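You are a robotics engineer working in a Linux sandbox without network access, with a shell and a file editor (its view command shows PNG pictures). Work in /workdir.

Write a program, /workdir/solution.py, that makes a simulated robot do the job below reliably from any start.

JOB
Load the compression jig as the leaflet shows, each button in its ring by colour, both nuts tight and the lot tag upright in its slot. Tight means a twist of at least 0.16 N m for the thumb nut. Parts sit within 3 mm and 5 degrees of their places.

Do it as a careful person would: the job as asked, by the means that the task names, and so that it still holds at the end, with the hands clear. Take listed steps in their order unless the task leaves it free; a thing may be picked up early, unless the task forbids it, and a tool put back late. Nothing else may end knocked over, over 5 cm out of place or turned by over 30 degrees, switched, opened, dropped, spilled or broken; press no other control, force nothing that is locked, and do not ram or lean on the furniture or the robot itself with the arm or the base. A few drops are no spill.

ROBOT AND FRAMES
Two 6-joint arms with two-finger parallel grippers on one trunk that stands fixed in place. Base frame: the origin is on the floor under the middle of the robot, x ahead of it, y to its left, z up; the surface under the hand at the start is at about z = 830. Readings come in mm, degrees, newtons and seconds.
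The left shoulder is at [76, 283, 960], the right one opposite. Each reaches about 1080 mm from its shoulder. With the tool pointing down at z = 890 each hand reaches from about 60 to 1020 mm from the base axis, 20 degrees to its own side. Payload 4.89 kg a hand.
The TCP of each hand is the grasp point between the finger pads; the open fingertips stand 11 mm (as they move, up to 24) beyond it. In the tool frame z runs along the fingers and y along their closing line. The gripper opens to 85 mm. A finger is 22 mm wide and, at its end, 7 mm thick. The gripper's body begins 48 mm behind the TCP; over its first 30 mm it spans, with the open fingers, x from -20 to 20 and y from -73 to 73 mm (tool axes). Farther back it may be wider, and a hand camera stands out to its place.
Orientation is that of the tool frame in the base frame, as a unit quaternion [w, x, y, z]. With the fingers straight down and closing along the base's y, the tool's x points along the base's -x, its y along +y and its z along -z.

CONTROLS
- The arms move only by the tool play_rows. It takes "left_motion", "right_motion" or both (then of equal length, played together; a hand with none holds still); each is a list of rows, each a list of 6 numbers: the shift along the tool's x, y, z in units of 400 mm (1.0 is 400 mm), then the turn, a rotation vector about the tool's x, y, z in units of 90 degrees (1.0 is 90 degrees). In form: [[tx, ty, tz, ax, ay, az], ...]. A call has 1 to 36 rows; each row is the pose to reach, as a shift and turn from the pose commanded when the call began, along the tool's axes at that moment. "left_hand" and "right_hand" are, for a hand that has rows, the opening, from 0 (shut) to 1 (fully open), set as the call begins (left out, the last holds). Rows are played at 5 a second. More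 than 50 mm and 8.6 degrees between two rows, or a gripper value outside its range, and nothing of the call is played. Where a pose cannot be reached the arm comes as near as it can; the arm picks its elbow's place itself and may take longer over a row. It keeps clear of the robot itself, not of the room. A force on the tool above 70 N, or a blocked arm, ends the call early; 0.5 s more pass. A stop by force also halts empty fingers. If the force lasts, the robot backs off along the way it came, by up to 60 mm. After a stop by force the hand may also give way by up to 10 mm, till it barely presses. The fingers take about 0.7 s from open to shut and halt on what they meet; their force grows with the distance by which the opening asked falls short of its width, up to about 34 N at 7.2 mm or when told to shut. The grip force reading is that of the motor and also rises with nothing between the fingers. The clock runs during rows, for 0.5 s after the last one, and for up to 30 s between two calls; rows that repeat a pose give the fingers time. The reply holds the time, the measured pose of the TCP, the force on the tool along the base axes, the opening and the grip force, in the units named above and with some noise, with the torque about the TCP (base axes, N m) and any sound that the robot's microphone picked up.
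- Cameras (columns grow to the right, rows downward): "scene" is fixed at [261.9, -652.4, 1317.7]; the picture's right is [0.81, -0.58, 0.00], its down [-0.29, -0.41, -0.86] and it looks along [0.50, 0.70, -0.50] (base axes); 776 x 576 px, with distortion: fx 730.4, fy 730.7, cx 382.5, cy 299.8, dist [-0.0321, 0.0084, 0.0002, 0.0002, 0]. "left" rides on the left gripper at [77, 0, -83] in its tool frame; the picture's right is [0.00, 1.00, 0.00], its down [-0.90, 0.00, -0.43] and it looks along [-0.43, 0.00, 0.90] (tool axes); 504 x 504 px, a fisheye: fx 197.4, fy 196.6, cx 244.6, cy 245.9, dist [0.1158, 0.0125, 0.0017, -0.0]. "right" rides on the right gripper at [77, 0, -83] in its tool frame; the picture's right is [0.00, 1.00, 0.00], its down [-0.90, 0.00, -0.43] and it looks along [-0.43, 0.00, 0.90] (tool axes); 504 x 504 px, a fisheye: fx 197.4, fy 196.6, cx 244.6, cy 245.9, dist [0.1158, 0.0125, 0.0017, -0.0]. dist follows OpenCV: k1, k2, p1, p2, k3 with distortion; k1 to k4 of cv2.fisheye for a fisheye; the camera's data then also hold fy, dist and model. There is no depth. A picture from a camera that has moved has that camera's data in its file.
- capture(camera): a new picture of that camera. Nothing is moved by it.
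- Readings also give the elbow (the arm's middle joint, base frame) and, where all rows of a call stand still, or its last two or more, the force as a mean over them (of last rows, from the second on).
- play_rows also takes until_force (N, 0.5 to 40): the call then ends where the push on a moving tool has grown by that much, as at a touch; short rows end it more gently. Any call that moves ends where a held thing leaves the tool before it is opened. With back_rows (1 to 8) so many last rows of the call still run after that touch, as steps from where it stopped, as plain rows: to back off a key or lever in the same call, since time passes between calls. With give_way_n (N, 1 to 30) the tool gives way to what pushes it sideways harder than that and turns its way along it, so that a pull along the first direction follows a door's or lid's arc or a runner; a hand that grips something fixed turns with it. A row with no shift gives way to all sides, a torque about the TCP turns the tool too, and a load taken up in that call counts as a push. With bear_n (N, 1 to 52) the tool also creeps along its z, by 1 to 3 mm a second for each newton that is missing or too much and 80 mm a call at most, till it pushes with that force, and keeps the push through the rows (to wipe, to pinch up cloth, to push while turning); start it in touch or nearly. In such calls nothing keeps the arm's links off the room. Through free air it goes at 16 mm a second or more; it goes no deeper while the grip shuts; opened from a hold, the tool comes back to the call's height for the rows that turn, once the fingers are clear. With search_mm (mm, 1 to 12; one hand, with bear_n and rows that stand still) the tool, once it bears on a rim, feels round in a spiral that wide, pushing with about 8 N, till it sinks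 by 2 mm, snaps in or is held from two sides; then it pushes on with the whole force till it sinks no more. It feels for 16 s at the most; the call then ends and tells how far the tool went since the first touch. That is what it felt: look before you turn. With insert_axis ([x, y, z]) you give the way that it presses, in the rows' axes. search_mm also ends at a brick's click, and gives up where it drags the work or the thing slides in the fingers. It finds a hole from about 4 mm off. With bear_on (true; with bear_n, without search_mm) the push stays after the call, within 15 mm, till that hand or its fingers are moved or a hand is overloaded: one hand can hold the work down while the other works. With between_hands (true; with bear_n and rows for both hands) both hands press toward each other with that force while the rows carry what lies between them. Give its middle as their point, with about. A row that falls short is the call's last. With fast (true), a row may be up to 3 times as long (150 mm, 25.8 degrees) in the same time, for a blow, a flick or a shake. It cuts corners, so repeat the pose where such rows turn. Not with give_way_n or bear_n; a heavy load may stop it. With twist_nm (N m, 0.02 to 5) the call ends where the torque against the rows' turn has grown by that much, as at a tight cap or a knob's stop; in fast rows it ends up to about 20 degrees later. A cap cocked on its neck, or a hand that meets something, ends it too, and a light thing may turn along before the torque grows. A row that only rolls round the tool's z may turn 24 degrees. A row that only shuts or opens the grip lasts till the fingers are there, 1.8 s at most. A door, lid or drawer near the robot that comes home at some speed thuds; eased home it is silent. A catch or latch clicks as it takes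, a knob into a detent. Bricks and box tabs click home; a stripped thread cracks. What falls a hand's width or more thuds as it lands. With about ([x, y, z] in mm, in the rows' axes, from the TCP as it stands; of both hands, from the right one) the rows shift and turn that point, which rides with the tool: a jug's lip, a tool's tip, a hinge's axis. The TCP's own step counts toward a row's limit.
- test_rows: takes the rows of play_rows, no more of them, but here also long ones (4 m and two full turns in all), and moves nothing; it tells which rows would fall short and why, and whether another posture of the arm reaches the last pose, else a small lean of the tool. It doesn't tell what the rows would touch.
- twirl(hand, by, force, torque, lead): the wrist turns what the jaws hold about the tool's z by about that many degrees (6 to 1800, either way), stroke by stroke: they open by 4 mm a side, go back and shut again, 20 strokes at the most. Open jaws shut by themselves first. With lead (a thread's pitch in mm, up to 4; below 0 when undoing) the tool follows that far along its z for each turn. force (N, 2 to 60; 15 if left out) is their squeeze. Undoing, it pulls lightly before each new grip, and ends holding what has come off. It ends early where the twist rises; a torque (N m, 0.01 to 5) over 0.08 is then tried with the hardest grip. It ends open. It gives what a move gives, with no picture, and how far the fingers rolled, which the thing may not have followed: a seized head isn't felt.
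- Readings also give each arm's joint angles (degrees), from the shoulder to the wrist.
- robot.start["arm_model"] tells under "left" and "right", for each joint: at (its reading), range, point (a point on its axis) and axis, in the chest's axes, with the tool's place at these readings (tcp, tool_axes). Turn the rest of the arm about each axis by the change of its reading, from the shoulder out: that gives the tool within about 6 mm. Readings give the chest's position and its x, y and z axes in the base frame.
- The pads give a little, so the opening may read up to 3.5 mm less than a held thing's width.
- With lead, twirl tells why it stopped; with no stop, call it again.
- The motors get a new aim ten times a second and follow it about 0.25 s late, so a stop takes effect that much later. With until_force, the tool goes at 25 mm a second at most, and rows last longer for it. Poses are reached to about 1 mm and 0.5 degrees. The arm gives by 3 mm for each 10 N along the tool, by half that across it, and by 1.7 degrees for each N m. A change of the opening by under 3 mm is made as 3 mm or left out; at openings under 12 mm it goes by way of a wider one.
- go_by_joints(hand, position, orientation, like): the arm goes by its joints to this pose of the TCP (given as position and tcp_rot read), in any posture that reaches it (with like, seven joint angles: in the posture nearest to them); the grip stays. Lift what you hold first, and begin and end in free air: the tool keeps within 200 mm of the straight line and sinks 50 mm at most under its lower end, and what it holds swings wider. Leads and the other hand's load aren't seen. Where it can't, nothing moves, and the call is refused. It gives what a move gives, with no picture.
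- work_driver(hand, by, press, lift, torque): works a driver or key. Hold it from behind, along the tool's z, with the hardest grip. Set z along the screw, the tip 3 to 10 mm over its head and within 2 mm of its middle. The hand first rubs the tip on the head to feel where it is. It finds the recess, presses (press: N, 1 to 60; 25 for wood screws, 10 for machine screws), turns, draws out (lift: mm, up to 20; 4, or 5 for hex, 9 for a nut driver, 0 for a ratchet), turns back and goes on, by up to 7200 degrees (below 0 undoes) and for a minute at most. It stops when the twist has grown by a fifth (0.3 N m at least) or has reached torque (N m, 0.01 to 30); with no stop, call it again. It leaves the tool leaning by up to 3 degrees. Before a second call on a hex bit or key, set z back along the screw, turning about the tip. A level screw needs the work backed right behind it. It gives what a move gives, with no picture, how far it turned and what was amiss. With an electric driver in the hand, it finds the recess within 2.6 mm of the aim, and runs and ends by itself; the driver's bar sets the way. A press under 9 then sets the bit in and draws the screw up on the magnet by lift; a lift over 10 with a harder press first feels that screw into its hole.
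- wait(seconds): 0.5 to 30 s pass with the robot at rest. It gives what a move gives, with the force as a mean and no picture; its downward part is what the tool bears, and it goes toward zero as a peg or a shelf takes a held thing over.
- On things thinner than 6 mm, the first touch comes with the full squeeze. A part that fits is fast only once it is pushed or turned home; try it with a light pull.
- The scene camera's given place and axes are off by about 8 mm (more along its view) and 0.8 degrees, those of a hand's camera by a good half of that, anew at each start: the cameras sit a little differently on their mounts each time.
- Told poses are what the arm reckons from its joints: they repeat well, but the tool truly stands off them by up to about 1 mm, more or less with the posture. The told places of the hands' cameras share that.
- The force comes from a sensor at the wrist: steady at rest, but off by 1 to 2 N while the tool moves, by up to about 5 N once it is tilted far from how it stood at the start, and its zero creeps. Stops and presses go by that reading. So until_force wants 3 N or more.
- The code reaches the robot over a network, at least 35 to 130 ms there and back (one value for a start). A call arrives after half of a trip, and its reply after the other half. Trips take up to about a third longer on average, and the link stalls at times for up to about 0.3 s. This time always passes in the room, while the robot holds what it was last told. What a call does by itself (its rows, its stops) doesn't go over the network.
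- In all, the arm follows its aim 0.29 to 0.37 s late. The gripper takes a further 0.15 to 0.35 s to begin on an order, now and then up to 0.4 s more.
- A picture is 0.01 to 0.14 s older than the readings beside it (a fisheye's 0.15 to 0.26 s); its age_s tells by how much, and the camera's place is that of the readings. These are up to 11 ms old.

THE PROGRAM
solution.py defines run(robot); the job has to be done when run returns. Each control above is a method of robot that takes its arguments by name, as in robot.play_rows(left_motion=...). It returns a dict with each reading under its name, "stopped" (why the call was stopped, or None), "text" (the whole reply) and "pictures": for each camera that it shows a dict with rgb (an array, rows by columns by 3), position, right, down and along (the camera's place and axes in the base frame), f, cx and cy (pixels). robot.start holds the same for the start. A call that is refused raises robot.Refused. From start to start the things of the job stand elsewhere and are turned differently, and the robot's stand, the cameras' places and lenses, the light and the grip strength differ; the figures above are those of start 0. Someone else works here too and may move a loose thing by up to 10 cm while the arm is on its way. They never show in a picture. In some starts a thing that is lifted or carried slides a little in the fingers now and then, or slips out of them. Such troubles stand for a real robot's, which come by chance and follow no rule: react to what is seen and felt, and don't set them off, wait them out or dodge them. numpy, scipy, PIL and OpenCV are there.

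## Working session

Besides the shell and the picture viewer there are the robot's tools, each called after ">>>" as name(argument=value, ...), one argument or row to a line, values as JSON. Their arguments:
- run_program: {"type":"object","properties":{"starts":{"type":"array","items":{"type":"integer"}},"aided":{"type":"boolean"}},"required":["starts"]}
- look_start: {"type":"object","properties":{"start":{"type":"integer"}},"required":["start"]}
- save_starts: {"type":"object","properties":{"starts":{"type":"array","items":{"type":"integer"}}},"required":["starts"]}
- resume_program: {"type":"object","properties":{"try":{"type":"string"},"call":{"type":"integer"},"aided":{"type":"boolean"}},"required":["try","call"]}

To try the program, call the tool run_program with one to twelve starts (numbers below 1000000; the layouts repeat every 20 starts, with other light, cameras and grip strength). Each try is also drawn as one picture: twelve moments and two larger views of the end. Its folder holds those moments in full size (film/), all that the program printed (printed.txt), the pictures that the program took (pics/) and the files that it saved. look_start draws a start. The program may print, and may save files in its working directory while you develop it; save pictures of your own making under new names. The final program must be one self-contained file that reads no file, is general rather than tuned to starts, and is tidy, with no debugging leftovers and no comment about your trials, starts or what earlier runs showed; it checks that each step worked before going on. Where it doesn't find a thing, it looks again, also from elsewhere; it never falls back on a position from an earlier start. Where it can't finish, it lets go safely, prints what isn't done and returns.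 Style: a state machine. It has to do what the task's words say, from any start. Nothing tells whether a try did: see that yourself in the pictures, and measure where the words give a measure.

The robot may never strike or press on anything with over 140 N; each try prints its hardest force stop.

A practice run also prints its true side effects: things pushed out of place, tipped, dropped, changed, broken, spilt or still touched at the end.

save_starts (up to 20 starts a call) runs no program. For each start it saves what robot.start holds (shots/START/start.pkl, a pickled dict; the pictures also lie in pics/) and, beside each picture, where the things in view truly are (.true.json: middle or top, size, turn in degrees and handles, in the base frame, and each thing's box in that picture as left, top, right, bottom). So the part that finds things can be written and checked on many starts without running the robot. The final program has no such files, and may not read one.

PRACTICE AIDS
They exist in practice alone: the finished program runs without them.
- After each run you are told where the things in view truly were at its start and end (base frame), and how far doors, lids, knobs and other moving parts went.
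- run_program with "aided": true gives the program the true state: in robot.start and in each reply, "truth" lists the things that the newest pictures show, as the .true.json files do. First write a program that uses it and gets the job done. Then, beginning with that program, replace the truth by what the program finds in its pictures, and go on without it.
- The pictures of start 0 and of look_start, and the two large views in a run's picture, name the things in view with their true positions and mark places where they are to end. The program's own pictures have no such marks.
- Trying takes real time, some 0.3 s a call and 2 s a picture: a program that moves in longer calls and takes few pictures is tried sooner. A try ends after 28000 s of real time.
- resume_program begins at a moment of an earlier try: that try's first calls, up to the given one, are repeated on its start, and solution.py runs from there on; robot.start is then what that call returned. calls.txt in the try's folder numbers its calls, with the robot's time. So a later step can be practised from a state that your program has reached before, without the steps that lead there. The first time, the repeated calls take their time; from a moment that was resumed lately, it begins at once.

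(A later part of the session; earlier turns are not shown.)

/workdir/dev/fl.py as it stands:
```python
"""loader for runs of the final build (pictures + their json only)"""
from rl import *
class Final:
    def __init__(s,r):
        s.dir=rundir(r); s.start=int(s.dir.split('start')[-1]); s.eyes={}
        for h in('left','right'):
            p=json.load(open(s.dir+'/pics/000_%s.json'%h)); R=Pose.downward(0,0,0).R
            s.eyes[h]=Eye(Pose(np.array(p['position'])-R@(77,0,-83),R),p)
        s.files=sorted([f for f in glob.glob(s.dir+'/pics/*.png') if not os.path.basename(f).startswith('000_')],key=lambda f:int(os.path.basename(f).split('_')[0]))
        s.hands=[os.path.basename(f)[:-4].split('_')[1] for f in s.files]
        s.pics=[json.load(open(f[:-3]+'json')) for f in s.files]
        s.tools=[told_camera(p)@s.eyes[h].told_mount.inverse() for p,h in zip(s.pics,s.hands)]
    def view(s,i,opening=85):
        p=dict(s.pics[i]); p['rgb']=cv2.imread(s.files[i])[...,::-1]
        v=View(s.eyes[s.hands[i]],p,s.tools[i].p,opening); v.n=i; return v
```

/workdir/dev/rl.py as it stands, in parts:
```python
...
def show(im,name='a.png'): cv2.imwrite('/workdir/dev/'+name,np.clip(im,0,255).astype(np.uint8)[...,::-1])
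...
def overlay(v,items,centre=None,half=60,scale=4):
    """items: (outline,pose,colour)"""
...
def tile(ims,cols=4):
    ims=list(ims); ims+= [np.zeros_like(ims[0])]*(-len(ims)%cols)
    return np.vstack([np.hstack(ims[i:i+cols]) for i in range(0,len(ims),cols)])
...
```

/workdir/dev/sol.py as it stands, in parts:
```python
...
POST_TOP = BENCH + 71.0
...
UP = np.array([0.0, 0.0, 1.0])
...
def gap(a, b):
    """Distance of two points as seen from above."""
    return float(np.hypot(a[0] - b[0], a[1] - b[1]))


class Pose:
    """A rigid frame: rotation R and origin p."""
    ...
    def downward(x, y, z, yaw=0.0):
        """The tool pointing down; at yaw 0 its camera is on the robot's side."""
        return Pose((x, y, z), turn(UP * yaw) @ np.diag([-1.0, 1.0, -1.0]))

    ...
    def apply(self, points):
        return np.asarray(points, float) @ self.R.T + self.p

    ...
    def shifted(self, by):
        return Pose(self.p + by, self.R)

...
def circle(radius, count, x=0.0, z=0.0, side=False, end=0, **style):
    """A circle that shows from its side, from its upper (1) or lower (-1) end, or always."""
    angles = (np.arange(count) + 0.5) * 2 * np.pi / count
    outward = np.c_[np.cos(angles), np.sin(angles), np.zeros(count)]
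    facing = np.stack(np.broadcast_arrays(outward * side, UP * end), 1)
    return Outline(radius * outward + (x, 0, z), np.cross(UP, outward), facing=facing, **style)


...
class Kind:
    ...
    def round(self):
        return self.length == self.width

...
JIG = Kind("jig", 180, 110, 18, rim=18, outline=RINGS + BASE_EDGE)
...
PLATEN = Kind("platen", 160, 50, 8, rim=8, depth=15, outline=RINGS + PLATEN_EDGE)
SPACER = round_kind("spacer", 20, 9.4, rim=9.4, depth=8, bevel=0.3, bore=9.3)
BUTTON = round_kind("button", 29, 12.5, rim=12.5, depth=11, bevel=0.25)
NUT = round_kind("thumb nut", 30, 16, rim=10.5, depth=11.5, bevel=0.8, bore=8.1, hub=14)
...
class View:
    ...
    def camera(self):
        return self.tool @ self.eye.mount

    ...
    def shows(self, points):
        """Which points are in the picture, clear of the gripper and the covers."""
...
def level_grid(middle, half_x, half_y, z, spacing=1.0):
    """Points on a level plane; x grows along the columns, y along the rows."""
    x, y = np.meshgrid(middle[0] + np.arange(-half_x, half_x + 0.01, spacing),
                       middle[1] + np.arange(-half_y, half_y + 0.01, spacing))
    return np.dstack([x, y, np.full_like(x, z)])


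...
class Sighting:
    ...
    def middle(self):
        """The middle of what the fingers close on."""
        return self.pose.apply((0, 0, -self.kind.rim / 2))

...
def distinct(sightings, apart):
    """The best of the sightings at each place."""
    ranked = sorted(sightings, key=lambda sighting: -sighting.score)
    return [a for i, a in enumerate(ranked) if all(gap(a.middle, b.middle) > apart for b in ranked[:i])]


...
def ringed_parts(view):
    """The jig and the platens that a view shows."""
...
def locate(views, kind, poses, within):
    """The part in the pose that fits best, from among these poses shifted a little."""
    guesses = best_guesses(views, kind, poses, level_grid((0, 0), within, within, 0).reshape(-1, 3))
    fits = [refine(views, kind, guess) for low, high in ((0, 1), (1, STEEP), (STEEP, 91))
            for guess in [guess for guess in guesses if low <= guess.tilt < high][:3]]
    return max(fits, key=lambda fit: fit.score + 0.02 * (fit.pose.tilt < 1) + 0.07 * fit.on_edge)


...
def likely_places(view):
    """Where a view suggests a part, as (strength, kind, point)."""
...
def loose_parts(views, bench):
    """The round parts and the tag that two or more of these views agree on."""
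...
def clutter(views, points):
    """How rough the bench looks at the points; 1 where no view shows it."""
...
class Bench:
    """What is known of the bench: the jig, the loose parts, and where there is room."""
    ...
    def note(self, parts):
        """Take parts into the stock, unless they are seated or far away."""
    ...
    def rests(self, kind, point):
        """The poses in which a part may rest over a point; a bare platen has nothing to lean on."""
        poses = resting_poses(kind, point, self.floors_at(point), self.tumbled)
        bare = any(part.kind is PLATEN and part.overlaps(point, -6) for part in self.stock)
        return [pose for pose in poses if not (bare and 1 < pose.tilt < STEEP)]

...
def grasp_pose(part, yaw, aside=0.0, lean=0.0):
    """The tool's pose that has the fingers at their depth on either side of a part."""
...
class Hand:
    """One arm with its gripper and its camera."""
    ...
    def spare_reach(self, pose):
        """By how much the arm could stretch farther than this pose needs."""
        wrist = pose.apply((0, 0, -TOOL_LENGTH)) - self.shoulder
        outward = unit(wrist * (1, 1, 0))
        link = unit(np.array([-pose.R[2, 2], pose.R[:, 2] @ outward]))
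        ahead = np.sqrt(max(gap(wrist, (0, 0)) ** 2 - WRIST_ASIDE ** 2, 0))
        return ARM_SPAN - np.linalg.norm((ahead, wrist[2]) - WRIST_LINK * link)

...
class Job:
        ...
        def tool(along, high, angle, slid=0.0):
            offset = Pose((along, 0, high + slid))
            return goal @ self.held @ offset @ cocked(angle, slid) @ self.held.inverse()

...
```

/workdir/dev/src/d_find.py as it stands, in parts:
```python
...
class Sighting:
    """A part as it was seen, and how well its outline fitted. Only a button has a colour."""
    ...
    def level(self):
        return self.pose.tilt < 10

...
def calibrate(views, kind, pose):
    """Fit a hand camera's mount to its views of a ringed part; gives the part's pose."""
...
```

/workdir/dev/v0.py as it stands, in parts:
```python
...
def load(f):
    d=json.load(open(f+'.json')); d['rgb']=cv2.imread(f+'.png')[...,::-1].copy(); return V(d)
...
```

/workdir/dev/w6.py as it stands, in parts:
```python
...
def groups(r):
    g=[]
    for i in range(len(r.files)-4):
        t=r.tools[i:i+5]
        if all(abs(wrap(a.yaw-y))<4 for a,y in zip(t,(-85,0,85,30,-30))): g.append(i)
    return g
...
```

>>> run_program(
  starts=[110,111,112,113,114,115],
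)

```text
start 110: the program ran to its end; ended at 1283 s after 422 calls; force stops 0; side effects: none; picture: runs/059_start110/film.png
truly, at the start (base frame, mm): compression jig middle [780.0, 100.0, 865.0], turned -90.0 degrees; steel spacer middle [844.0, 234.0, 843.0], turned -99.0 degrees; steel spacer middle [873.0, 48.0, 835.0], turned -77.0 degrees; test button middle [864.0, 350.0, 844.0], turned -179.0 degrees; test button middle [751.0, 395.0, 844.0], turned 75.0 degrees; test button middle [688.0, 442.0, 841.0], turned 148.0 degrees; platen middle [722.0, -117.0, 850.0], turned -92.0 degrees; steel spacer middle [700.0, 207.0, 835.0], turned 2.0 degrees; steel spacer middle [624.0, 102.0, 835.0], turned 44.0 degrees; test button middle [799.0, 224.0, 842.0], turned 30.0 degrees; test button middle [892.0, 275.0, 842.0], turned 49.0 degrees; test button middle [858.0, 483.0, 836.0], turned -153.0 degrees; platen middle [810.0, -121.0, 850.0], turned -92.0 degrees; lot tag middle [813.0, -246.0, 859.0], turned -2.0 degrees; thumb nut middle [591.0, -263.0, 838.0], turned -63.0 degrees; thumb nut middle [873.0, -326.0, 838.0], turned 123.0 degrees
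truly, at the end (base frame, mm): compression jig middle [780.0, 100.0, 865.0], turned -90.0 degrees; platen middle [780.0, 100.0, 864.0], turned -90.0 degrees; steel spacer middle [780.0, 165.0, 853.0], turned -149.0 degrees; steel spacer middle [780.0, 166.0, 873.0], turned -89.0 degrees; platen middle [779.0, 100.0, 885.0], turned 90.0 degrees; lot tag middle [734.0, 161.0, 869.0], turned 90.0 degrees; thumb nut middle [780.0, 166.0, 898.0], turned -105.0 degrees; thumb nut middle [780.0, 34.0, 898.0], turned 113.0 degrees; parts board middle [790.0, 340.0, 834.0], turned -90.0 degrees

start 111: the program ran to its end; ended at 1078 s after 351 calls; force stops 0; side effects: none; picture: runs/059_start111/film.png
truly, at the start (base frame, mm): compression jig middle [626.0, 73.0, 865.0], turned -179.0 degrees; steel spacer middle [697.0, 362.0, 835.0], turned -23.0 degrees; steel spacer middle [707.0, 158.0, 835.0], turned -104.0 degrees; test button middle [699.0, 265.0, 836.0], turned 68.0 degrees; test button middle [567.0, 267.0, 844.0], turned 120.0 degrees; test button middle [530.0, 462.0, 836.0], turned -44.0 degrees; platen middle [567.0, -198.0, 850.0], turned -88.0 degrees; steel spacer middle [473.0, 330.0, 843.0], turned 14.0 degrees; steel spacer middle [385.0, 97.0, 835.0], turned -137.0 degrees; test button middle [567.0, 220.0, 844.0], turned -89.0 degrees; test button middle [623.0, 220.0, 844.0], turned -89.0 degrees; test button middle [624.0, 487.0, 836.0], turned -116.0 degrees; platen middle [655.0, -195.0, 850.0], turned -88.0 degrees; lot tag middle [668.0, -319.0, 859.0], turned 2.0 degrees; thumb nut middle [465.0, -268.0, 838.0], turned 34.0 degrees; thumb nut middle [676.0, -425.0, 838.0], turned 122.0 degrees
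truly, at the end (base frame, mm): compression jig middle [625.0, 73.0, 865.0], turned -180.0 degrees; steel spacer middle [559.0, 73.0, 853.0], turned -43.0 degrees; test button middle [662.0, 73.0, 854.0], turned 49.0 degrees; test button middle [625.0, 73.0, 854.0], turned 76.0 degrees; test button middle [589.0, 73.0, 854.0], turned -34.0 degrees; platen middle [625.0, 74.0, 885.0], turned 0.0 degrees; steel spacer middle [692.0, 73.0, 873.0], turned 104.0 degrees; steel spacer middle [559.0, 74.0, 873.0], turned -179.0 degrees; test button middle [661.0, 73.0, 875.0], turned -89.0 degrees; test button middle [626.0, 74.0, 875.0], turned -90.0 degrees; test button middle [589.0, 74.0, 875.0], turned -86.0 degrees; platen middle [625.0, 74.0, 864.0], turned 0.0 degrees; lot tag middle [686.0, 119.0, 869.0], turned 0.0 degrees; thumb nut middle [559.0, 73.0, 898.0], turned -6.0 degrees; thumb nut middle [691.0, 74.0, 898.0], turned 122.0 degrees; parts board middle [559.0, 285.0, 834.0], turned -89.0 degrees
spacer at +66 mm, 0 mm over the base: the part stops 8 mm over its seat and 1 mm beside it

start 112: the program ran to its end; ended at 989 s after 445 calls; force stops 0; side effects: none; picture: runs/059_start112/film.png
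truly, at the start (base frame, mm): compression jig middle [649.0, -2.0, 865.0], turned 88.0 degrees; steel spacer middle [503.0, 361.0, 835.0], turned 114.0 degrees; steel spacer middle [694.0, 358.0, 839.0], turned 155.0 degrees; test button middle [754.0, 240.0, 844.0], turned -90.0 degrees; test button middle [604.0, 235.0, 844.0], turned 162.0 degrees; test button middle [624.0, 422.0, 836.0], turned 142.0 degrees; platen middle [654.0, -230.0, 850.0], turned -90.0 degrees; steel spacer middle [636.0, 124.0, 839.0], turned -1.0 degrees; steel spacer middle [786.0, 76.0, 835.0], turned -127.0 degrees; test button middle [589.0, 160.0, 842.0], turned 50.0 degrees; test button middle [754.0, 175.0, 844.0], turned -90.0 degrees; test button middle [817.0, 369.0, 836.0], turned 168.0 degrees; platen middle [742.0, -230.0, 850.0], turned -90.0 degrees; lot tag middle [750.0, -355.0, 859.0], turned 0.0 degrees; thumb nut middle [536.0, -258.0, 838.0], turned 145.0 degrees; thumb nut middle [722.0, -447.0, 838.0], turned 162.0 degrees
truly, at the end (base frame, mm): compression jig middle [649.0, -2.0, 865.0], turned 88.0 degrees; steel spacer middle [647.0, -68.0, 873.0], turned -35.0 degrees; platen middle [654.0, -230.0, 850.0], turned -90.0 degrees; steel spacer middle [635.0, 99.0, 840.0], turned 15.0 degrees; steel spacer middle [647.0, -68.0, 853.0], turned -77.0 degrees; test button middle [589.0, 160.0, 842.0], turned 50.0 degrees; test button middle [754.0, 175.0, 844.0], turned -90.0 degrees; test button middle [817.0, 369.0, 836.0], turned 168.0 degrees; platen middle [649.0, -2.0, 864.0], turned 88.0 degrees; lot tag middle [750.0, -355.0, 859.0], turned 0.0 degrees; thumb nut middle [536.0, -258.0, 838.0], turned 145.0 degrees; thumb nut middle [722.0, -447.0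, 838.0], turned 162.0 degrees; parts board middle [690.0, -255.0, 840.0], turned -90.0 degrees; parts board middle [690.0, 240.0, 834.0], turned -90.0 degrees
blue button at +36 mm, 0 mm over the base: stopped in row 10 (left hand): the held thing left the tool; the commanded pose is now the measured one
spacer at +66 mm, 20 mm over the base: stopped in row 3 (left hand): the held thing left the tool; the commanded pose is now the measured one
spacer at +66 mm, 20 mm over the base: giving up at SEARCH
Not done: spacer at +66 mm, 20 mm over the base
Not done: red button at -36 mm, 20 mm over the base
Not done: yellow button at +0 mm, 20 mm over the base
Not done: green button at +36 mm, 20 mm over the base
Not done: platen at +0 mm, 33 mm over the base
Not done: thumb nut at -66 mm, 41 mm over the base
Not done: thumb nut at +66 mm, 41 mm over the base
Not done: lot tag at -62 mm, 0 mm over the base

start 113: the program ran to its end; ended at 1189 s after 385 calls; force stops 0; side effects: none; picture: runs/059_start113/film.png
truly, at the start (base frame, mm): compression jig middle [662.0, -82.0, 865.0], turned -163.0 degrees; steel spacer middle [506.0, 271.0, 843.0], turned 66.0 degrees; steel spacer middle [511.0, -5.0, 835.0], turned -116.0 degrees; test button middle [619.0, 144.0, 844.0], turned 120.0 degrees; test button middle [525.0, 163.0, 844.0], turned -19.0 degrees; test button middle [602.0, 291.0, 844.0], turned -103.0 degrees; platen middle [604.0, -280.0, 850.0], turned -90.0 degrees; steel spacer middle [736.0, 102.0, 835.0], turned 15.0 degrees; steel spacer middle [545.0, 341.0, 843.0], turned 134.0 degrees; test button middle [514.0, -80.0, 836.0], turned -108.0 degrees; test button middle [686.0, 36.0, 836.0], turned -89.0 degrees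; test button middle [664.0, 264.0, 844.0], turned 75.0 degrees; platen middle [692.0, -280.0, 850.0], turned -90.0 degrees; lot tag middle [700.0, -405.0, 859.0], turned 0.0 degrees; thumb nut middle [577.0, -492.0, 838.0], turned -60.0 degrees; thumb nut middle [657.0, -453.0, 838.0], turned 58.0 degrees
truly, at the end (base frame, mm): compression jig middle [662.0, -82.0, 865.0], turned -163.0 degrees; steel spacer middle [599.0, -101.0, 873.0], turned 3.0 degrees; steel spacer middle [598.0, -101.0, 853.0], turned -88.0 degrees; test button middle [697.0, -72.0, 854.0], turned 117.0 degrees; test button middle [662.0, -81.0, 854.0], turned -62.0 degrees; test button middle [627.0, -92.0, 854.0], turned -106.0 degrees; platen middle [662.0, -82.0, 864.0], turned 17.0 degrees; steel spacer middle [726.0, -63.0, 873.0], turned 54.0 degrees; test button middle [696.0, -71.0, 875.0], turned -141.0 degrees; test button middle [663.0, -82.0, 875.0], turned -102.0 degrees; test button middle [629.0, -92.0, 875.0], turned 93.0 degrees; platen middle [662.0, -81.0, 885.0], turned 16.0 degrees; lot tag middle [708.0, -19.0, 869.0], turned 17.0 degrees; thumb nut middle [725.0, -63.0, 898.0], turned -72.0 degrees; thumb nut middle [599.0, -101.0, 898.0], turned -32.0 degrees; parts board middle [579.0, 229.0, 834.0], turned -103.0 degrees
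spacer at -66 mm, 0 mm over the base: the part is not between the fingers

start 114: the program ran to its end; ended at 1074 s after 502 calls; force stops 0; side effects: none; picture: runs/059_start114/film.png
truly, at the start (base frame, mm): compression jig middle [780.0, 0.0, 865.0], turned -90.0 degrees; steel spacer middle [871.0, 18.0, 835.0], turned -82.0 degrees; steel spacer middle [548.0, 80.0, 835.0], turned -80.0 degrees; test button middle [913.0, 242.0, 836.0], turned -167.0 degrees; test button middle [792.0, 229.0, 844.0], turned -89.0 degrees; test button middle [698.0, 391.0, 836.0], turned 9.0 degrees; platen middle [761.0, -239.0, 850.0], turned -89.0 degrees; steel spacer middle [592.0, 104.0, 835.0], turned -45.0 degrees; steel spacer middle [864.0, -50.0, 835.0], turned 102.0 degrees; test button middle [771.0, 123.0, 844.0], turned -79.0 degrees; test button middle [860.0, 202.0, 844.0], turned 23.0 degrees; test button middle [925.0, 346.0, 836.0], turned 25.0 degrees; platen middle [849.0, -237.0, 850.0], turned -89.0 degrees; lot tag middle [860.0, -362.0, 859.0], turned 1.0 degrees; thumb nut middle [595.0, -139.0, 838.0], turned -3.0 degrees; thumb nut middle [712.0, -364.0, 846.0], turned -111.0 degrees
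truly, at the end (base frame, mm): compression jig middle [780.0, 0.0, 865.0], turned -90.0 degrees; steel spacer middle [871.0, 18.0, 835.0], turned -82.0 degrees; steel spacer middle [780.0, -65.0, 853.0], turned 150.0 degrees; platen middle [780.0, 1.0, 864.0], turned -90.0 degrees; steel spacer middle [780.0, 67.0, 873.0], turned 12.0 degrees; test button middle [771.0, 124.0, 844.0], turned -79.0 degrees; test button middle [860.0, 202.0, 844.0], turned 23.0 degrees; test button middle [925.0, 346.0, 836.0], turned 25.0 degrees; platen middle [849.0, -237.0, 850.0], turned -89.0 degrees; lot tag middle [860.0, -362.0, 859.0], turned 1.0 degrees; thumb nut middle [595.0, -139.0, 838.0], turned -3.0 degrees; thumb nut middle [712.0, -364.0, 846.0], turned -111.0 degrees
spacer at +66 mm, 20 mm over the base: giving up at SEARCH
Not done: spacer at +66 mm, 20 mm over the base
Not done: red button at -36 mm, 20 mm over the base
Not done: yellow button at +0 mm, 20 mm over the base
Not done: green button at +36 mm, 20 mm over the base
Not done: platen at +0 mm, 33 mm over the base
Not done: thumb nut at -66 mm, 41 mm over the base
Not done: thumb nut at +66 mm, 41 mm over the base
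Not done: lot tag at -62 mm, 0 mm over the base

start 115: the program ran to its end; ended at 1144 s after 381 calls; force stops 0; side effects: none; picture: runs/059_start115/film.png
truly, at the start (base frame, mm): compression jig middle [630.0, -50.0, 865.0], turned -90.0 degrees; steel spacer middle [577.0, 203.0, 843.0], turned -176.0 degrees; steel spacer middle [461.0, 239.0, 835.0], turned -14.0 degrees; test button middle [743.0, 209.0, 844.0], turned -110.0 degrees; test button middle [638.0, 200.0, 844.0], turned 127.0 degrees; test button middle [666.0, 274.0, 844.0], turned -135.0 degrees; platen middle [634.0, -288.0, 850.0], turned -94.0 degrees; steel spacer middle [760.0, -19.0, 835.0], turned 89.0 degrees; steel spacer middle [414.0, -78.0, 835.0], turned -1.0 degrees; test button middle [667.0, 134.0, 844.0], turned -86.0 degrees; test button middle [736.0, 64.0, 836.0], turned -25.0 degrees; test button middle [779.0, 302.0, 836.0], turned 92.0 degrees; platen middle [722.0, -295.0, 850.0], turned -94.0 degrees; lot tag middle [720.0, -420.0, 859.0], turned -4.0 degrees; thumb nut middle [407.0, -300.0, 838.0], turned 73.0 degrees; thumb nut middle [648.0, -447.0, 842.0], turned 94.0 degrees
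truly, at the end (base frame, mm): compression jig middle [630.0, -50.0, 865.0], turned -90.0 degrees; steel spacer middle [629.0, -116.0, 853.0], turned -67.0 degrees; test button middle [630.0, -14.0, 854.0], turned -80.0 degrees; test button middle [629.0, -50.0, 854.0], turned -119.0 degrees; test button middle [630.0, -85.0, 854.0], turned -105.0 degrees; platen middle [630.0, -50.0, 864.0], turned 90.0 degrees; steel spacer middle [629.0, 16.0, 873.0], turned 159.0 degrees; steel spacer middle [630.0, -116.0, 873.0], turned 39.0 degrees; test button middle [630.0, -14.0, 875.0], turned -8.0 degrees; test button middle [630.0, -50.0, 875.0], turned -5.0 degrees; test button middle [629.0, -86.0, 875.0], turned -138.0 degrees; platen middle [630.0, -49.0, 885.0], turned 90.0 degrees; lot tag middle [584.0, 13.0, 869.0], turned -90.0 degrees; thumb nut middle [630.0, 16.0, 898.0], turned 92.0 degrees; thumb nut middle [630.0, -116.0, 898.0], turned 96.0 degrees; parts board middle [668.0, -316.0, 840.0], turned -94.0 degrees
white button at +0 mm, 0 mm over the base: stopped in row 6 (left hand): the held thing left the tool; the commanded pose is now the measured one
```

```bash
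cd /workdir/dev
cat > x1.py <<'EOF'
from w6 import *
def calibrated(d):
    r=Final(d); T=json.load(open('/workdir/shots/%d/pics/000_scene.true.json'%(r.start%20)))['things']
    T=[t for t in T if t['name'] in('platen','compression jig')]
    for i in groups(r):
        V=[r.view(k) for k in range(i,i+5)]; p=V[1].tool.p
        t=min(T,key=lambda t:gap(t['centre'],p)); kind=PLATEN if t['name']=='platen' else JIG
        pose=calibrate(V,kind,Pose.level(*p[:2],854 if kind is PLATEN else 848,t['yaw']))
        if kind is JIG: r.jig=pose
    return r
if __name__=='__main__':
    rows=[]
    for d,P,first in (('059_start114',(871,18,839.4),0),('059_start112',(635,99,843),0)):
        r=calibrated('/workdir/runs/'+d); P=np.array(P,float)
        L=[(i,gap((r.tools[i]@r.eyes[r.hands[i]].mount).p,P)) for i in range(len(r.files))]
        print(d,len(r.files),[(i,r.hands[i][0],int(r.tools[i].p[2]),int(r.tools[i].yaw)) for i in range(len(r.files)) if gap(r.tools[i].p,P)<25 and r.tools[i].p[2]<1000])
        L=[i for i,g in L if g<200 and r.view(i).shows(P[None])[0]]
        print(L)
        L=L[:8]+L[-16::2] if d[-1]=='4' else L[-32::2]
        rows+=[overlay(r.view(i),[],P,30,3) for i in L]
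    show(tile(rows,8))
EOF
python3 x1.py
```

```text
059_start114 211 []
[4, 11, 16, 23, 24, 25, 26, 29, 30, 31, 36, 39, 41, 42, 43, 44, 45, 47, 48, 49, 52, 53, 54, 57, 58, 59, 60, 61, 62, 67, 74, 86, 98, 110, 115, 122, 127, 134, 136, 137, 138, 143, 150, 162, 174, 186, 191, 198, 203, 210]
059_start112 171 []
[2, 3, 4, 5, 12, 16, 17, 18, 19, 20, 21, 22, 23, 24, 25, 26, 27, 31, 32, 35, 36, 38, 39, 40, 41, 44, 45, 46, 50, 51, 52, 53, 57, 58, 64, 66, 67, 68, 69, 70, 71, 72, 73, 74, 78, 79, 95, 96, 101, 102, 103, 104, 110, 111, 115, 116, 117, 118, 122, 123, 124, 131, 138, 139, 157, 158, 159, 160, 166, 167]
```

View /workdir/dev/a.png

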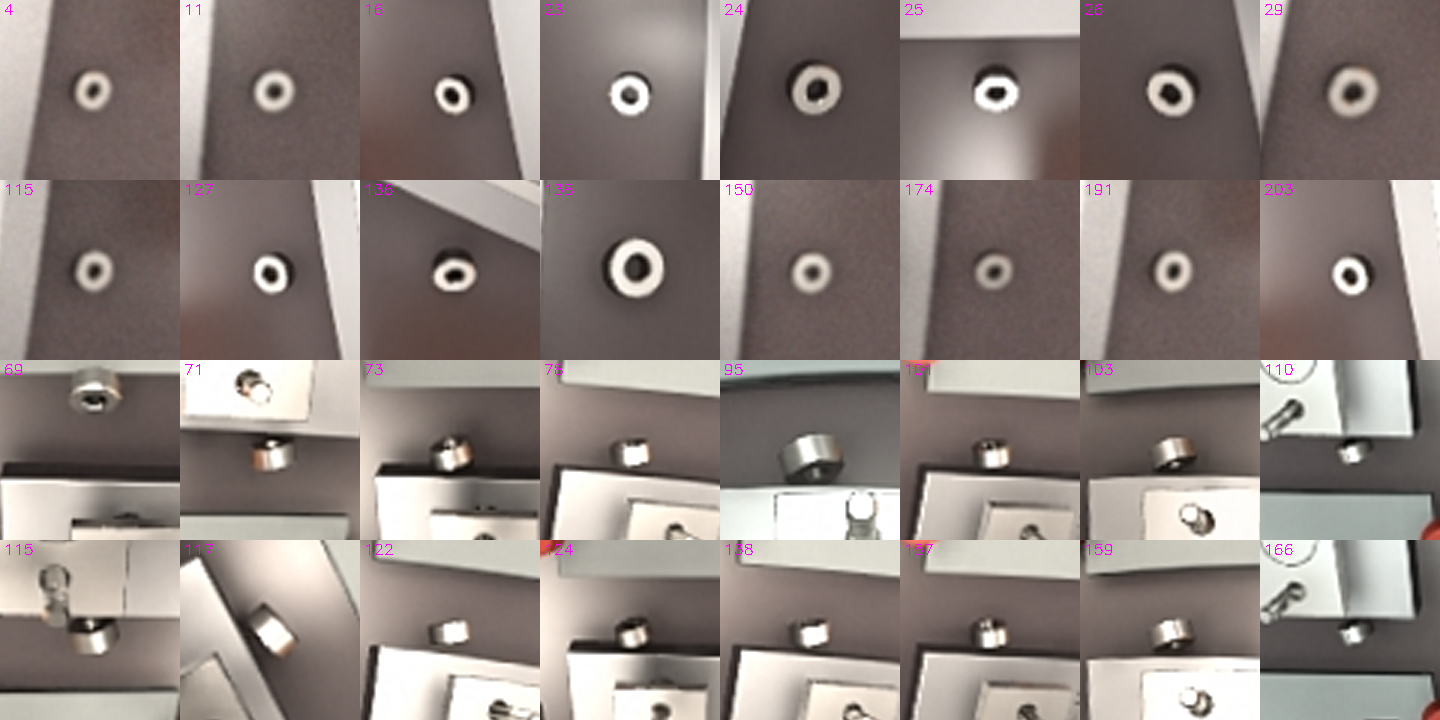

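```bash
cd /workdir/dev; cat > x2.py <<'EOF'
from x1 import *
import pickle
class R: pass
for n in range(20):
    S=pickle.load(open('/workdir/shots/%d/start.pkl'%n,'rb')); rb=R(); rb.start=S
    H=[Hand(rb,'left'),Hand(rb,'right')]
    T=json.load(open('/workdir/shots/%d/pics/000_scene.true.json'%n))['things']
    out=[]
    for t in T:
        k={'steel spacer':SPACER,'test button':BUTTON,'thumb nut':NUT}.get(t['name'])
        if k:
            s=Sighting(k,Pose.level(*t['centre'][:2],t['centre'][2]+k.height/2),1)
            g=grasp_pose(s,0).shifted(30*UP)
            sp=max(h.spare_reach(g) for h in H)
            if sp<40: out.append('%s %s %.0f'%(k.name,t['centre'][:2],sp))
        if t['name']=='compression jig':
            J=Pose.level(*t['centre'][:2],848,t['yaw'])
            jr=[min(h.spare_reach(Pose.downward(*J.apply((x,0,0))[:2],POST_TOP+16+16+12)) for x in(-66,66)) for h in H]
    print(n,H[0].shoulder.round(),H[1].shoulder.round(),np.round(jr),out)
EOF
python3 x2.py; ls /workdir/runs/059_start114; head -c 600 /workdir/runs/059_start114/calls.txt
```

```text
0 [ 60. 420. 960.] [  60. -420.  960.] [ 60. -35.] []
1 [ 60. 420. 960.] [  60. -420.  960.] [62. 98.] []
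2 [ 60. 420. 960.] [  60. -420.  960.] [  25. -127.] ['button [937.0, 433.0] 31']
3 [ 60. 420. 960.] [  60. -420.  960.] [80. 36.] []
4 [ 60. 420. 960.] [  60. -420.  960.] [144. 115.] []
5 [ 60. 420. 960.] [  60. -420.  960.] [212. 170.] []
6 [ 60. 420. 960.] [  60. -420.  960.] [ 74. -33.] []
7 [ 60. 420. 960.] [  60. -420.  960.] [50. -4.] ['spacer [891.0, 126.0] 27', 'button [940.0, 335.0] 24']
8 [ 60. 420. 960.] [  60. -420.  960.] [153.   2.] ['spacer [868.0, 100.0] 39']
9 [ 60. 420. 960.] [  60. -420.  960.] [108.  18.] []
10 [ 60. 420. 960.] [  60. -420.  960.] [ 74. -34.] ['spacer [873.0, 48.0] 14']
11 [ 60. 420. 960.] [  60. -420.  960.] [167.  89.] []
12 [ 60. 420. 960.] [  60. -420.  960.] [126. 125.] []
13 [ 60. 420. 960.] [  60. -420.  960.] [ 70. 134.] []
14 [ 60. 420. 960.] [  60. -420.  960.] [24. 25.] ['spacer [871.0, 18.0] 3', 'button [913.0, 242.0] 37', 'spacer [864.0, -50.0] 23']
15 [ 60. 420. 960.] [  60. -420.  960.] [108. 170.] []
16 [ 60. 420. 960.] [  60. -420.  960.] [157.  39.] []
17 [ 60. 420. 960.] [  60. -420.  960.] [109.  49.] []
18 [ 60. 420. 960.] [  60. -420.  960.] [ 90. 138.] []
19 [ 60. 420. 960.] [  60. -420.  960.] [133.  89.] []
calls.txt
film
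film.png
pics
printed.txt
solution.py
1 1.8 s play_rows
2 6.5 s play_rows
3 6.5 s capture
4 9.3 s play_rows
5 9.4 s capture
6 12.2 s play_rows
7 12.2 s capture
8 15.0 s play_rows
9 15.1 s capture
10 18.0 s play_rows
11 18.0 s capture
12 20.8 s play_rows
13 20.8 s capture
14 23.5 s play_rows
15 23.6 s capture
16 26.3 s play_rows
17 26.4 s capture
18 28.5 s play_rows
19 28.5 s capture
20 31.3 s play_rows
21 31.3 s capture
22 34.1 s play_rows
23 34.1 s capture
24 36.9 s play_rows
25 36.9 s capture
26 41.5 s play_rows
27 46.2 s play_rows
28 46.3 s capture
29 49.1 s play_rows
30 49.1 s capture
31 51.9 s play_rows
32 51.9 s capture
33 5
```

>>> save_starts(
  starts=[114],
)

```text
shots/114: start.pkl, pics/000_scene.true.json, pics/000_right.true.json, pics/000_left.true.json
```

```bash
cd /workdir/dev; cat > x3.py <<'EOF'
from x1 import *
r=calibrated('/workdir/runs/059_start112'); P=np.array((635,99,840.))
print([(i,r.hands[i][0],*r.tools[i].p.round().astype(int).tolist(),int(r.tools[i].yaw)) for i in range(64,125)])
b=Bench(); b.jig=r.jig; b.tumbled=True; b.deck=868.5; b.front,b.back=500,817
for G in (range(71,76),range(76,84),range(100,108)):
    V=[r.view(i) for i in G]
    print(list(G),[(v.n,k.name,round(float(s),2)) for v in V for s,k,p in likely_places(v) if gap(p,P)<15])
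    print([F(x) for x in loose_parts(V,b) if gap(x.middle,P)<200])
    showing=[v for v in V if v.shows(level_grid(P,14,14,843,14)).all()]; showing.sort(key=lambda v:gap(v.camera.p,P)); showing=showing[:3]
    for k in (SPACER,BUTTON):
        f=locate(showing,k,b.rests(k,P),9); print('  ',[v.n for v in showing],F(f),clutter(showing, f.middle + circle(f.kind.width / 2 + 9, 36).points[None]).mean())
EOF
python3 x3.py
```

```text
[(64, 'l', 545, 281, 967, 79), (65, 'l', 646, -67, 942, 88), (66, 'l', 636, 126, 966, 89), (67, 'l', 637, 126, 967, 30), (68, 'l', 637, 126, 967, -29), (69, 'l', 637, 125, 967, -90), (70, 'l', 574, 115, 1011, 89), (71, 'l', 675, 115, 1010, 90), (72, 'l', 675, 124, 1011, 0), (73, 'l', 674, 134, 1011, -90), (74, 'l', 575, 134, 1011, -89), (75, 'l', 500, 540, 1043, -90), (76, 'l', 500, 381, 1041, -90), (77, 'l', 499, 220, 1041, -90), (78, 'l', 500, 60, 1041, -90), (79, 'l', 689, 61, 1041, -90), (80, 'l', 688, 220, 1041, -90), (81, 'l', 689, 380, 1041, -90), (82, 'l', 689, 540, 1041, -90), (83, 'r', 499, -540, 1041, 89), (84, 'r', 499, -381, 1041, 89), (85, 'r', 498, -221, 1040, 90), (86, 'r', 499, -59, 1041, 89), (87, 'r', 689, -61, 1041, 89), (88, 'r', 689, -221, 1041, 90), (89, 'r', 689, -380, 1041, 89), (90, 'r', 688, -540, 1041, 89), (91, 'r', 658, -163, 968, 89), (92, 'r', 658, -163, 967, 30), (93, 'r', 657, -163, 967, -29), (94, 'r', 657, -163, 967, -89), (95, 'r', 651, -67, 967, -90), (96, 'r', 652, -67, 967, -29), (97, 'r', 652, -67, 967, 29), (98, 'r', 652, -67, 967, 90), (99, 'l', 499, 436, 1041, -90), (100, 'l', 499, 275, 1041, -90), (101, 'l', 498, 115, 1041, -90), (102, 'l', 499, -45, 1041, -90), (103, 'l', 690, -45, 1041, -90), (104, 'l', 689, 115, 1042, -90), (105, 'l', 689, 276, 1041, -90), (106, 'l', 689, 435, 1041, -90), (107, 'r',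 499, -435, 1041, 90), (108, 'r', 499, -276, 1042, 90), (109, 'r', 500, -115, 1041, 90), (110, 'r', 499, 45, 1041, 90), (111, 'r', 689, 44, 1041, 90), (112, 'r', 688, -115, 1042, 90), (113, 'r', 688, -276, 1042, 90), (114, 'r', 688, -435, 1041, 89), (115, 'l', 649, 68, 966, 89), (116, 'l', 652, 70, 967, 30), (117, 'l', 651, 69, 967, -29), (118, 'l', 651, 69, 967, -90), (119, 'l', 500, 490, 1042, -90), (120, 'l', 499, 330, 1040, -90), (121, 'l', 500, 170, 1040, -90), (122, 'l', 500, 11, 1041, -90), (123, 'l', 688, 11, 1040, -90), (124, 'l', 689, 170, 1041, -90)]
[71, 72, 73, 74, 75] [(71, 'spacer', 0.4), (72, 'spacer', 0.36), (73, 'spacer', 0.46), (74, 'spacer', 0.55)]
['button yellow [753.1 175.4 844.5] tilt 0 yaw 1.3 s 0.80', 'button red [588.5 160.2 841.8] tilt 27 yaw 2.2 s 0.76']
   [72, 71, 73] spacer  [633.9  99.2 840.2] tilt 90 yaw 104.9 s 0.28 0.45233078411331884
   [72, 71, 73] button  [639.6  99.7 838.8] tilt 27 yaw 2.4 s 0.18 0.4482276624551525
[76, 77, 78, 79, 80, 81, 82, 83] [(78, 'spacer', 0.43), (79, 'spacer', 0.42), (80, 'spacer', 0.5)]
['button yellow [753.2 175.  844.2] tilt 0 yaw 0.0 s 0.80', 'button red [588.6 159.7 841.2] tilt 26 yaw -2.2 s 0.67']
   [79, 78, 80] spacer  [633.9  98.6 839.9] tilt 90 yaw 108.7 s 0.26 0.4999765988301349
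   [79, 78, 80] button  [627.2  99.8 844.4] tilt 90 yaw 98.0 s 0.14 0.5268570681413016
[100, 101, 102, 103, 104, 105, 106, 107] [(101, 'spacer', 0.47), (102, 'spacer', 0.37), (103, 'spacer', 0.39), (104, 'spacer', 0.45), (105, 'spacer', 0.46)]
['button yellow [753.3 174.4 843.7] tilt 0 yaw -0.4 s 0.81', 'button red [588.2 159.9 840.4] tilt 25 yaw 2.1 s 0.66', 'spacer  [649.6  67.7 879.8] tilt 58 yaw 20.9 s 0.26']
   [103, 104, 102] spacer  [633.9  98.4 839.8] tilt 90 yaw 106.0 s 0.25 0.4991684804360072
   [103, 104, 102] button  [627.2  96.7 844.5] tilt 90 yaw 104.7 s 0.11 0.48882368372546303
```

```bash
cd /workdir/dev; cat > x4.py <<'EOF'
from x1 import *
import sol
def one(a):
    d,groups_,fb=a
    r=calibrated('/workdir/runs/'+d)
    b=Bench(); b.jig=r.jig; b.deck=868.5; b.front,b.back=fb
    b.views=[r.view(i) for i in range(groups(r)[0])]
    ringed = distinct([part for view in b.views for part in ringed_parts(view)], 40)
    b.note(part for part in ringed if part.kind is PLATEN and gap(part.middle, b.jig.p) > 10)
    b.tumbled=True; out=[]
    def ident(views, near, rests, kinds=(SPACER, BUTTON), within=9):
        found = max((locate(views, kind, rests(kind, near), within) for kind in kinds),key=lambda sighting: sighting.score)
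        if found.on_edge and found.score>0.18:
            around = clutter(views, found.middle + circle(found.kind.width / 2 + 9, 36).points[None]).mean()
            g=level_grid(found.middle,5,5,found.middle[2])
            out.append('%s %s around %.2f before %.2f now %.2f'%(d[-3:],F(found),around,clutter(b.views,g).mean(),clutter(views,g).mean()))
    sol.identify_round=ident
    for G in groups_:
        loose_parts([r.view(i) for i in G],b)
    return out
if __name__=='__main__':
    r=Final('/workdir/runs/059_start114')
    hi=[i for i in range(40,len(r.files)) if r.tools[i].p[2]>1030 or abs(r.tools[i].yaw)>85 and r.tools[i].p[2]>1000]
    G=[list(g) for _,g in itertools.groupby(hi,key=lambda i:r.hands[i])]
    print([(g[0],len(g)) for g in G])
    A=[('059_start112',[range(70,75),range(75,83),range(83,91),range(99,107),range(107,115),range(119,127)],(500,817)),('059_start114',G[:4],(548,925))]
    with mp.Pool(2) as P:
        for o in P.imap(one,A): print('\n'.join(o))
EOF
time python3 x4.py
```

```text
[(63, 12), (75, 12), (87, 12), (99, 12), (111, 12), (123, 12), (139, 12), (151, 12), (163, 12), (175, 12), (187, 12), (199, 12)]
112 spacer  [633.5  99.3 839.9] tilt 90 yaw 104.3 s 0.28 around 0.45 before 0.48 now 0.98
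112 spacer  [366.   66.4 839.8] tilt 90 yaw 20.3 s 0.22 around 0.93 before 0.94 now 0.92
112 spacer  [367.2  89.8 839.8] tilt 90 yaw 1.4 s 0.23 around 0.86 before 0.95 now 0.94
112 spacer  [919.5 127.  840.1] tilt 90 yaw -0.0 s 0.24 around 0.90 before 0.93 now 0.96
112 spacer  [604.  335.8 840.1] tilt 90 yaw -0.9 s 0.24 around 0.48 before 0.88 now 0.86
112 button  [371.3  82.7 852.5] tilt 90 yaw 14.9 s 0.20 around 0.82 before 0.94 now 0.94
112 spacer  [603.5 263.9 840.1] tilt 90 yaw 1.1 s 0.35 around 0.33 before 0.84 now 0.86
112 spacer  [633.9  98.6 839.9] tilt 90 yaw 108.9 s 0.26 around 0.50 before 0.51 now 0.98
112 spacer  [821.8 367.5 839.9] tilt 90 yaw -8.1 s 0.20 around 0.80 before 0.68 now 0.65
112 spacer  [603.6 336.1 839.8] tilt 90 yaw 6.6 s 0.25 around 0.53 before 0.89 now 0.90
112 spacer  [603.2 263.9 839.5] tilt 90 yaw 1.3 s 0.23 around 0.37 before 0.84 now 0.89
112 spacer  [759.8 172.8 848. ] tilt 90 yaw 154.7 s 0.18 around 0.80 before 0.67 now 0.59
112 spacer  [ 931.7 -303.1  840. ] tilt 90 yaw 18.3 s 0.35 around 0.88 before 0.90 now 0.92
112 spacer  [ 930.5 -375.9  840.1] tilt 90 yaw 7.4 s 0.41 around 0.88 before 0.86 now 0.75
112 spacer  [ 716.6 -448.4  848.1] tilt 90 yaw 91.6 s 0.26 around 0.69 before 0.94 now 0.96
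112 spacer  [ 928.6 -326.   839.9] tilt 90 yaw 171.2 s 0.24 around 0.85 before 0.82 now 0.63
112 spacer  [ 930.1 -351.1  839.9] tilt 90 yaw 169.4 s 0.23 around 0.82 before 0.69 now 0.63
112 button  [ 928.8 -354.5  844.4] tilt 90 yaw -2.3 s 0.18 around 0.77 before 0.65 now 0.67
112 button  [ 926.2 -381.3  844.7] tilt 90 yaw 149.6 s 0.20 around 0.84 before 0.81 now 0.86
112 button  [ 924.3 -331.1  844.5] tilt 90 yaw 157.1 s 0.19 around 0.82 before 0.67 now 0.65
112 spacer  [363.9  37.5 840. ] tilt 90 yaw 61.9 s 0.19 around 0.91 before 0.95 now 0.96
112 spacer  [633.9  98.4 839.8] tilt 90 yaw 105.9 s 0.25 around 0.50 before 0.52 now 0.98
112 spacer  [363.4  82.5 840. ] tilt 90 yaw 4.5 s 0.20 around 0.85 before 0.94 now 0.94
112 spacer  [822.  369.2 839.9] tilt 90 yaw -2.1 s 0.20 around 0.83 before 0.67 now 0.70
112 spacer  [603.7 263.8 839.7] tilt 90 yaw -2.6 s 0.27 around 0.38 before 0.84 now 0.91
112 spacer  [367.7  71.  847.9] tilt 90 yaw -1.4 s 0.19 around 0.87 before 0.93 now 0.94
112 spacer  [603.  335.6 839.6] tilt 90 yaw 0.4 s 0.26 around 0.49 before 0.89 now 0.89
112 spacer  [ 928.5 -343.1  840. ] tilt 90 yaw 144.9 s 0.23 around 0.79 before 0.61 now 0.52
112 spacer  [ 931.  -368.5  840.1] tilt 90 yaw 14.2 s 0.43 around 0.84 before 0.70 now 0.58
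112 spacer  [ 928.4 -318.8  840.2] tilt 90 yaw -1.2 s 0.32 around 0.84 before 0.78 now 0.75
112 spacer  [365.3 -91.5 840.1] tilt 90 yaw 89.0 s 0.25 around 0.76 before 0.94 now 0.96
112 spacer  [365.5 -12.3 840. ] tilt 90 yaw -0.6 s 0.19 around 0.91 before 0.94 now 0.94
112 spacer  [367.6 -46.  847.9] tilt 90 yaw -0.8 s 0.25 around 0.84 before 0.96 now 0.96
112 spacer  [916.6 -33.5 848.2] tilt 90 yaw 28.1 s 0.23 around 0.85 before 0.89 now 0.93
112 button  [ 917.9 -310.5  852.4] tilt 90 yaw -1.1 s 0.19 around 0.77 before 0.86 now 0.89
112 spacer  [362.5 -37.2 839.9] tilt 90 yaw 167.2 s 0.25 around 0.84 before 0.96 now 0.97
112 button  [ 930.4 -373.7  844.4] tilt 90 yaw -2.5 s 0.20 around 0.79 before 0.82 now 0.75
112 spacer  [ 931.  -368.4  840.1] tilt 90 yaw 16.9 s 0.43 around 0.84 before 0.70 now 0.58
112 spacer  [916.5 -33.4 848.2] tilt 90 yaw 30.4 s 0.23 around 0.85 before 0.88 now 0.93
112 button  [863.2 -27.9 852.5] tilt 90 yaw 91.5 s 0.18 around 0.88 before 0.37 now 0.46
112 spacer  [634.8  99.  839.9] tilt 90 yaw 104.7 s 0.33 around 0.48 before 0.49 now 0.99
112 spacer  [914.6 122.4 839.9] tilt 90 yaw 164.7 s 0.18 around 0.89 before 0.95 now 0.94
112 spacer  [364.4  94.8 840. ] tilt 90 yaw 88.1 s 0.28 around 0.71 before 0.92 now 0.96
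112 spacer  [914.5 122.3 840. ] tilt 90 yaw 164.2 s 0.18 around 0.89 before 0.96 now 0.94
112 spacer  [603.5 335.5 839.6] tilt 90 yaw -0.5 s 0.22 around 0.54 before 0.89 now 0.91
112 spacer  [603.2 264.6 839.5] tilt 90 yaw 3.4 s 0.30 around 0.38 before 0.84 now 0.87
112 button  [365.4  89.9 844.3] tilt 90 yaw -4.7 s 0.19 around 0.62 before 0.94 now 0.95
114 spacer  [697.9 326.2 840.1] tilt 90 yaw 3.1 s 0.30 around 0.53 before 0.93 now 0.92
114 spacer  [698.2 251.9 840. ] tilt 90 yaw -6.8 s 0.31 around 0.40 before 0.90 now 0.89
114 spacer  [465.2  43.4 840. ] tilt 90 yaw 109.6 s 0.20 around 0.79 before 0.93 now 0.91
114 spacer  [466.2 -84.4 839.8] tilt 90 yaw 87.5 s 0.20 around 0.79 before 0.95 now 0.95
114 spacer  [464.   59.8 840.1] tilt 90 yaw 88.4 s 0.20 around 0.81 before 0.94 now 0.93
114 spacer  [459.7  19.8 839.9] tilt 90 yaw 73.4 s 0.19 around 0.84 before 0.92 now 0.87
114 spacer  [464.9  19.1 839.9] tilt 90 yaw 98.7 s 0.21 around 0.82 before 0.91 now 0.87
114 spacer  [931.  346.6 839.9] tilt 90 yaw 6.7 s 0.19 around 0.80 before 0.59 now 0.61
114 spacer  [464.2  95.3 840.1] tilt 90 yaw 88.8 s 0.30 around 0.56 before 0.94 now 0.91
114 button  [466.   85.6 852.4] tilt 90 yaw -0.1 s 0.24 around 0.55 before 0.92 now 0.87
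114 spacer  [866.2 424.5 840. ] tilt 90 yaw 87.5 s 0.18 around 0.48 before 0.95 now 0.95
114 spacer  [415.   10.1 839.9] tilt 90 yaw 45.0 s 0.20 around 0.66 before 0.90 now 0.93
114 spacer  [415.   10.  839.9] tilt 90 yaw 45.4 s 0.21 around 0.67 before 0.90 now 0.93
114 button  [466.   85.5 852.4] tilt 90 yaw -0.6 s 0.25 around 0.55 before 0.92 now 0.87
114 spacer  [465.1 -93.6 839.9] tilt 90 yaw 88.1 s 0.21 around 0.65 before 0.96 now 0.96
114 spacer  [464.6 -93.8 840. ] tilt 90 yaw 90.1 s 0.31 around 0.64 before 0.96 now 0.95
114 spacer  [466.6  80.9 839.9] tilt 90 yaw 121.9 s 0.21 around 0.86 before 0.89 now 0.93
114 spacer  [464.6 -86.3 840. ] tilt 90 yaw 108.2 s 0.23 around 0.82 before 0.95 now 0.94
114 spacer  [464.4 -31.3 848. ] tilt 90 yaw -0.9 s 0.19 around 0.86 before 0.93 now 0.95
114 spacer  [462.2 -22.2 840. ] tilt 90 yaw 102.5 s 0.19 around 0.86 before 0.93 now 0.95
114 spacer  [463.6 -52.8 840.1] tilt 90 yaw 90.4 s 0.27 around 0.86 before 0.95 now 0.95
114 button  [467.5 -84.4 844.4] tilt 90 yaw 9.4 s 0.21 around 0.63 before 0.96 now 0.96
114 button  [466.1 -74.7 844.4] tilt 90 yaw 0.5 s 0.27 around 0.64 before 0.95 now 0.95
114 spacer  [736.8  46.  858. ] tilt 90 yaw -2.4 s 0.25 around 0.72 before 0.94 now 0.93
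114 button  [780.9  37.4 883. ] tilt 90 yaw 127.6 s 0.19 around 0.59 before 0.50 now 0.29
114 spacer  [697.7 324.6 840. ] tilt 90 yaw -0.9 s 0.32 around 0.49 before 0.92 now 0.91
114 spacer  [698.8 251.9 840. ] tilt 90 yaw 1.5 s 0.36 around 0.42 before 0.89 now 0.89
114 spacer  [463.   98.3 840.1] tilt 90 yaw 88.8 s 0.28 around 0.64 before 0.94 now 0.93
114 button  [465.8  89.9 852.4] tilt 90 yaw 2.2 s 0.21 around 0.56 before 0.92 now 0.87
114 spacer  [415.4  50.9 839.9] tilt 90 yaw 44.7 s 0.19 around 0.67 before 0.55 now 0.93
114 button  [465.8  90.  852.4] tilt 90 yaw 2.2 s 0.21 around 0.56 before 0.92 now 0.87
114 spacer  [459.1 375.5 848. ] tilt 90 yaw 6.0 s 0.18 around 0.55 before 0.89 now 0.92
114 spacer  [464.8 -98.6 847.9] tilt 90 yaw 92.4 s 0.27 around 0.64 before 0.88 now 0.95
114 spacer  [464.8 -98.6 847.9] tilt 90 yaw 91.8 s 0.28 around 0.64 before 0.88 now 0.95
114 spacer  [463.7 -71.2 840. ] tilt 90 yaw -7.3 s 0.21 around 0.85 before 0.94 now 0.92
114 spacer  [465.3 -72.4 848. ] tilt 90 yaw 69.6 s 0.19 around 0.83 before 0.95 now 0.92
114 button  [464.6 -76.4 852.4] tilt 90 yaw 6.7 s 0.24 around 0.69 before 0.93 now 0.92
114 spacer  [ 851.4 -305.7  863. ] tilt 90 yaw 2.8 s 0.18 around 0.67 before 0.92 now 0.96
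real	0m44.907s
user	1m18.429s
sys	0m1.869s
```

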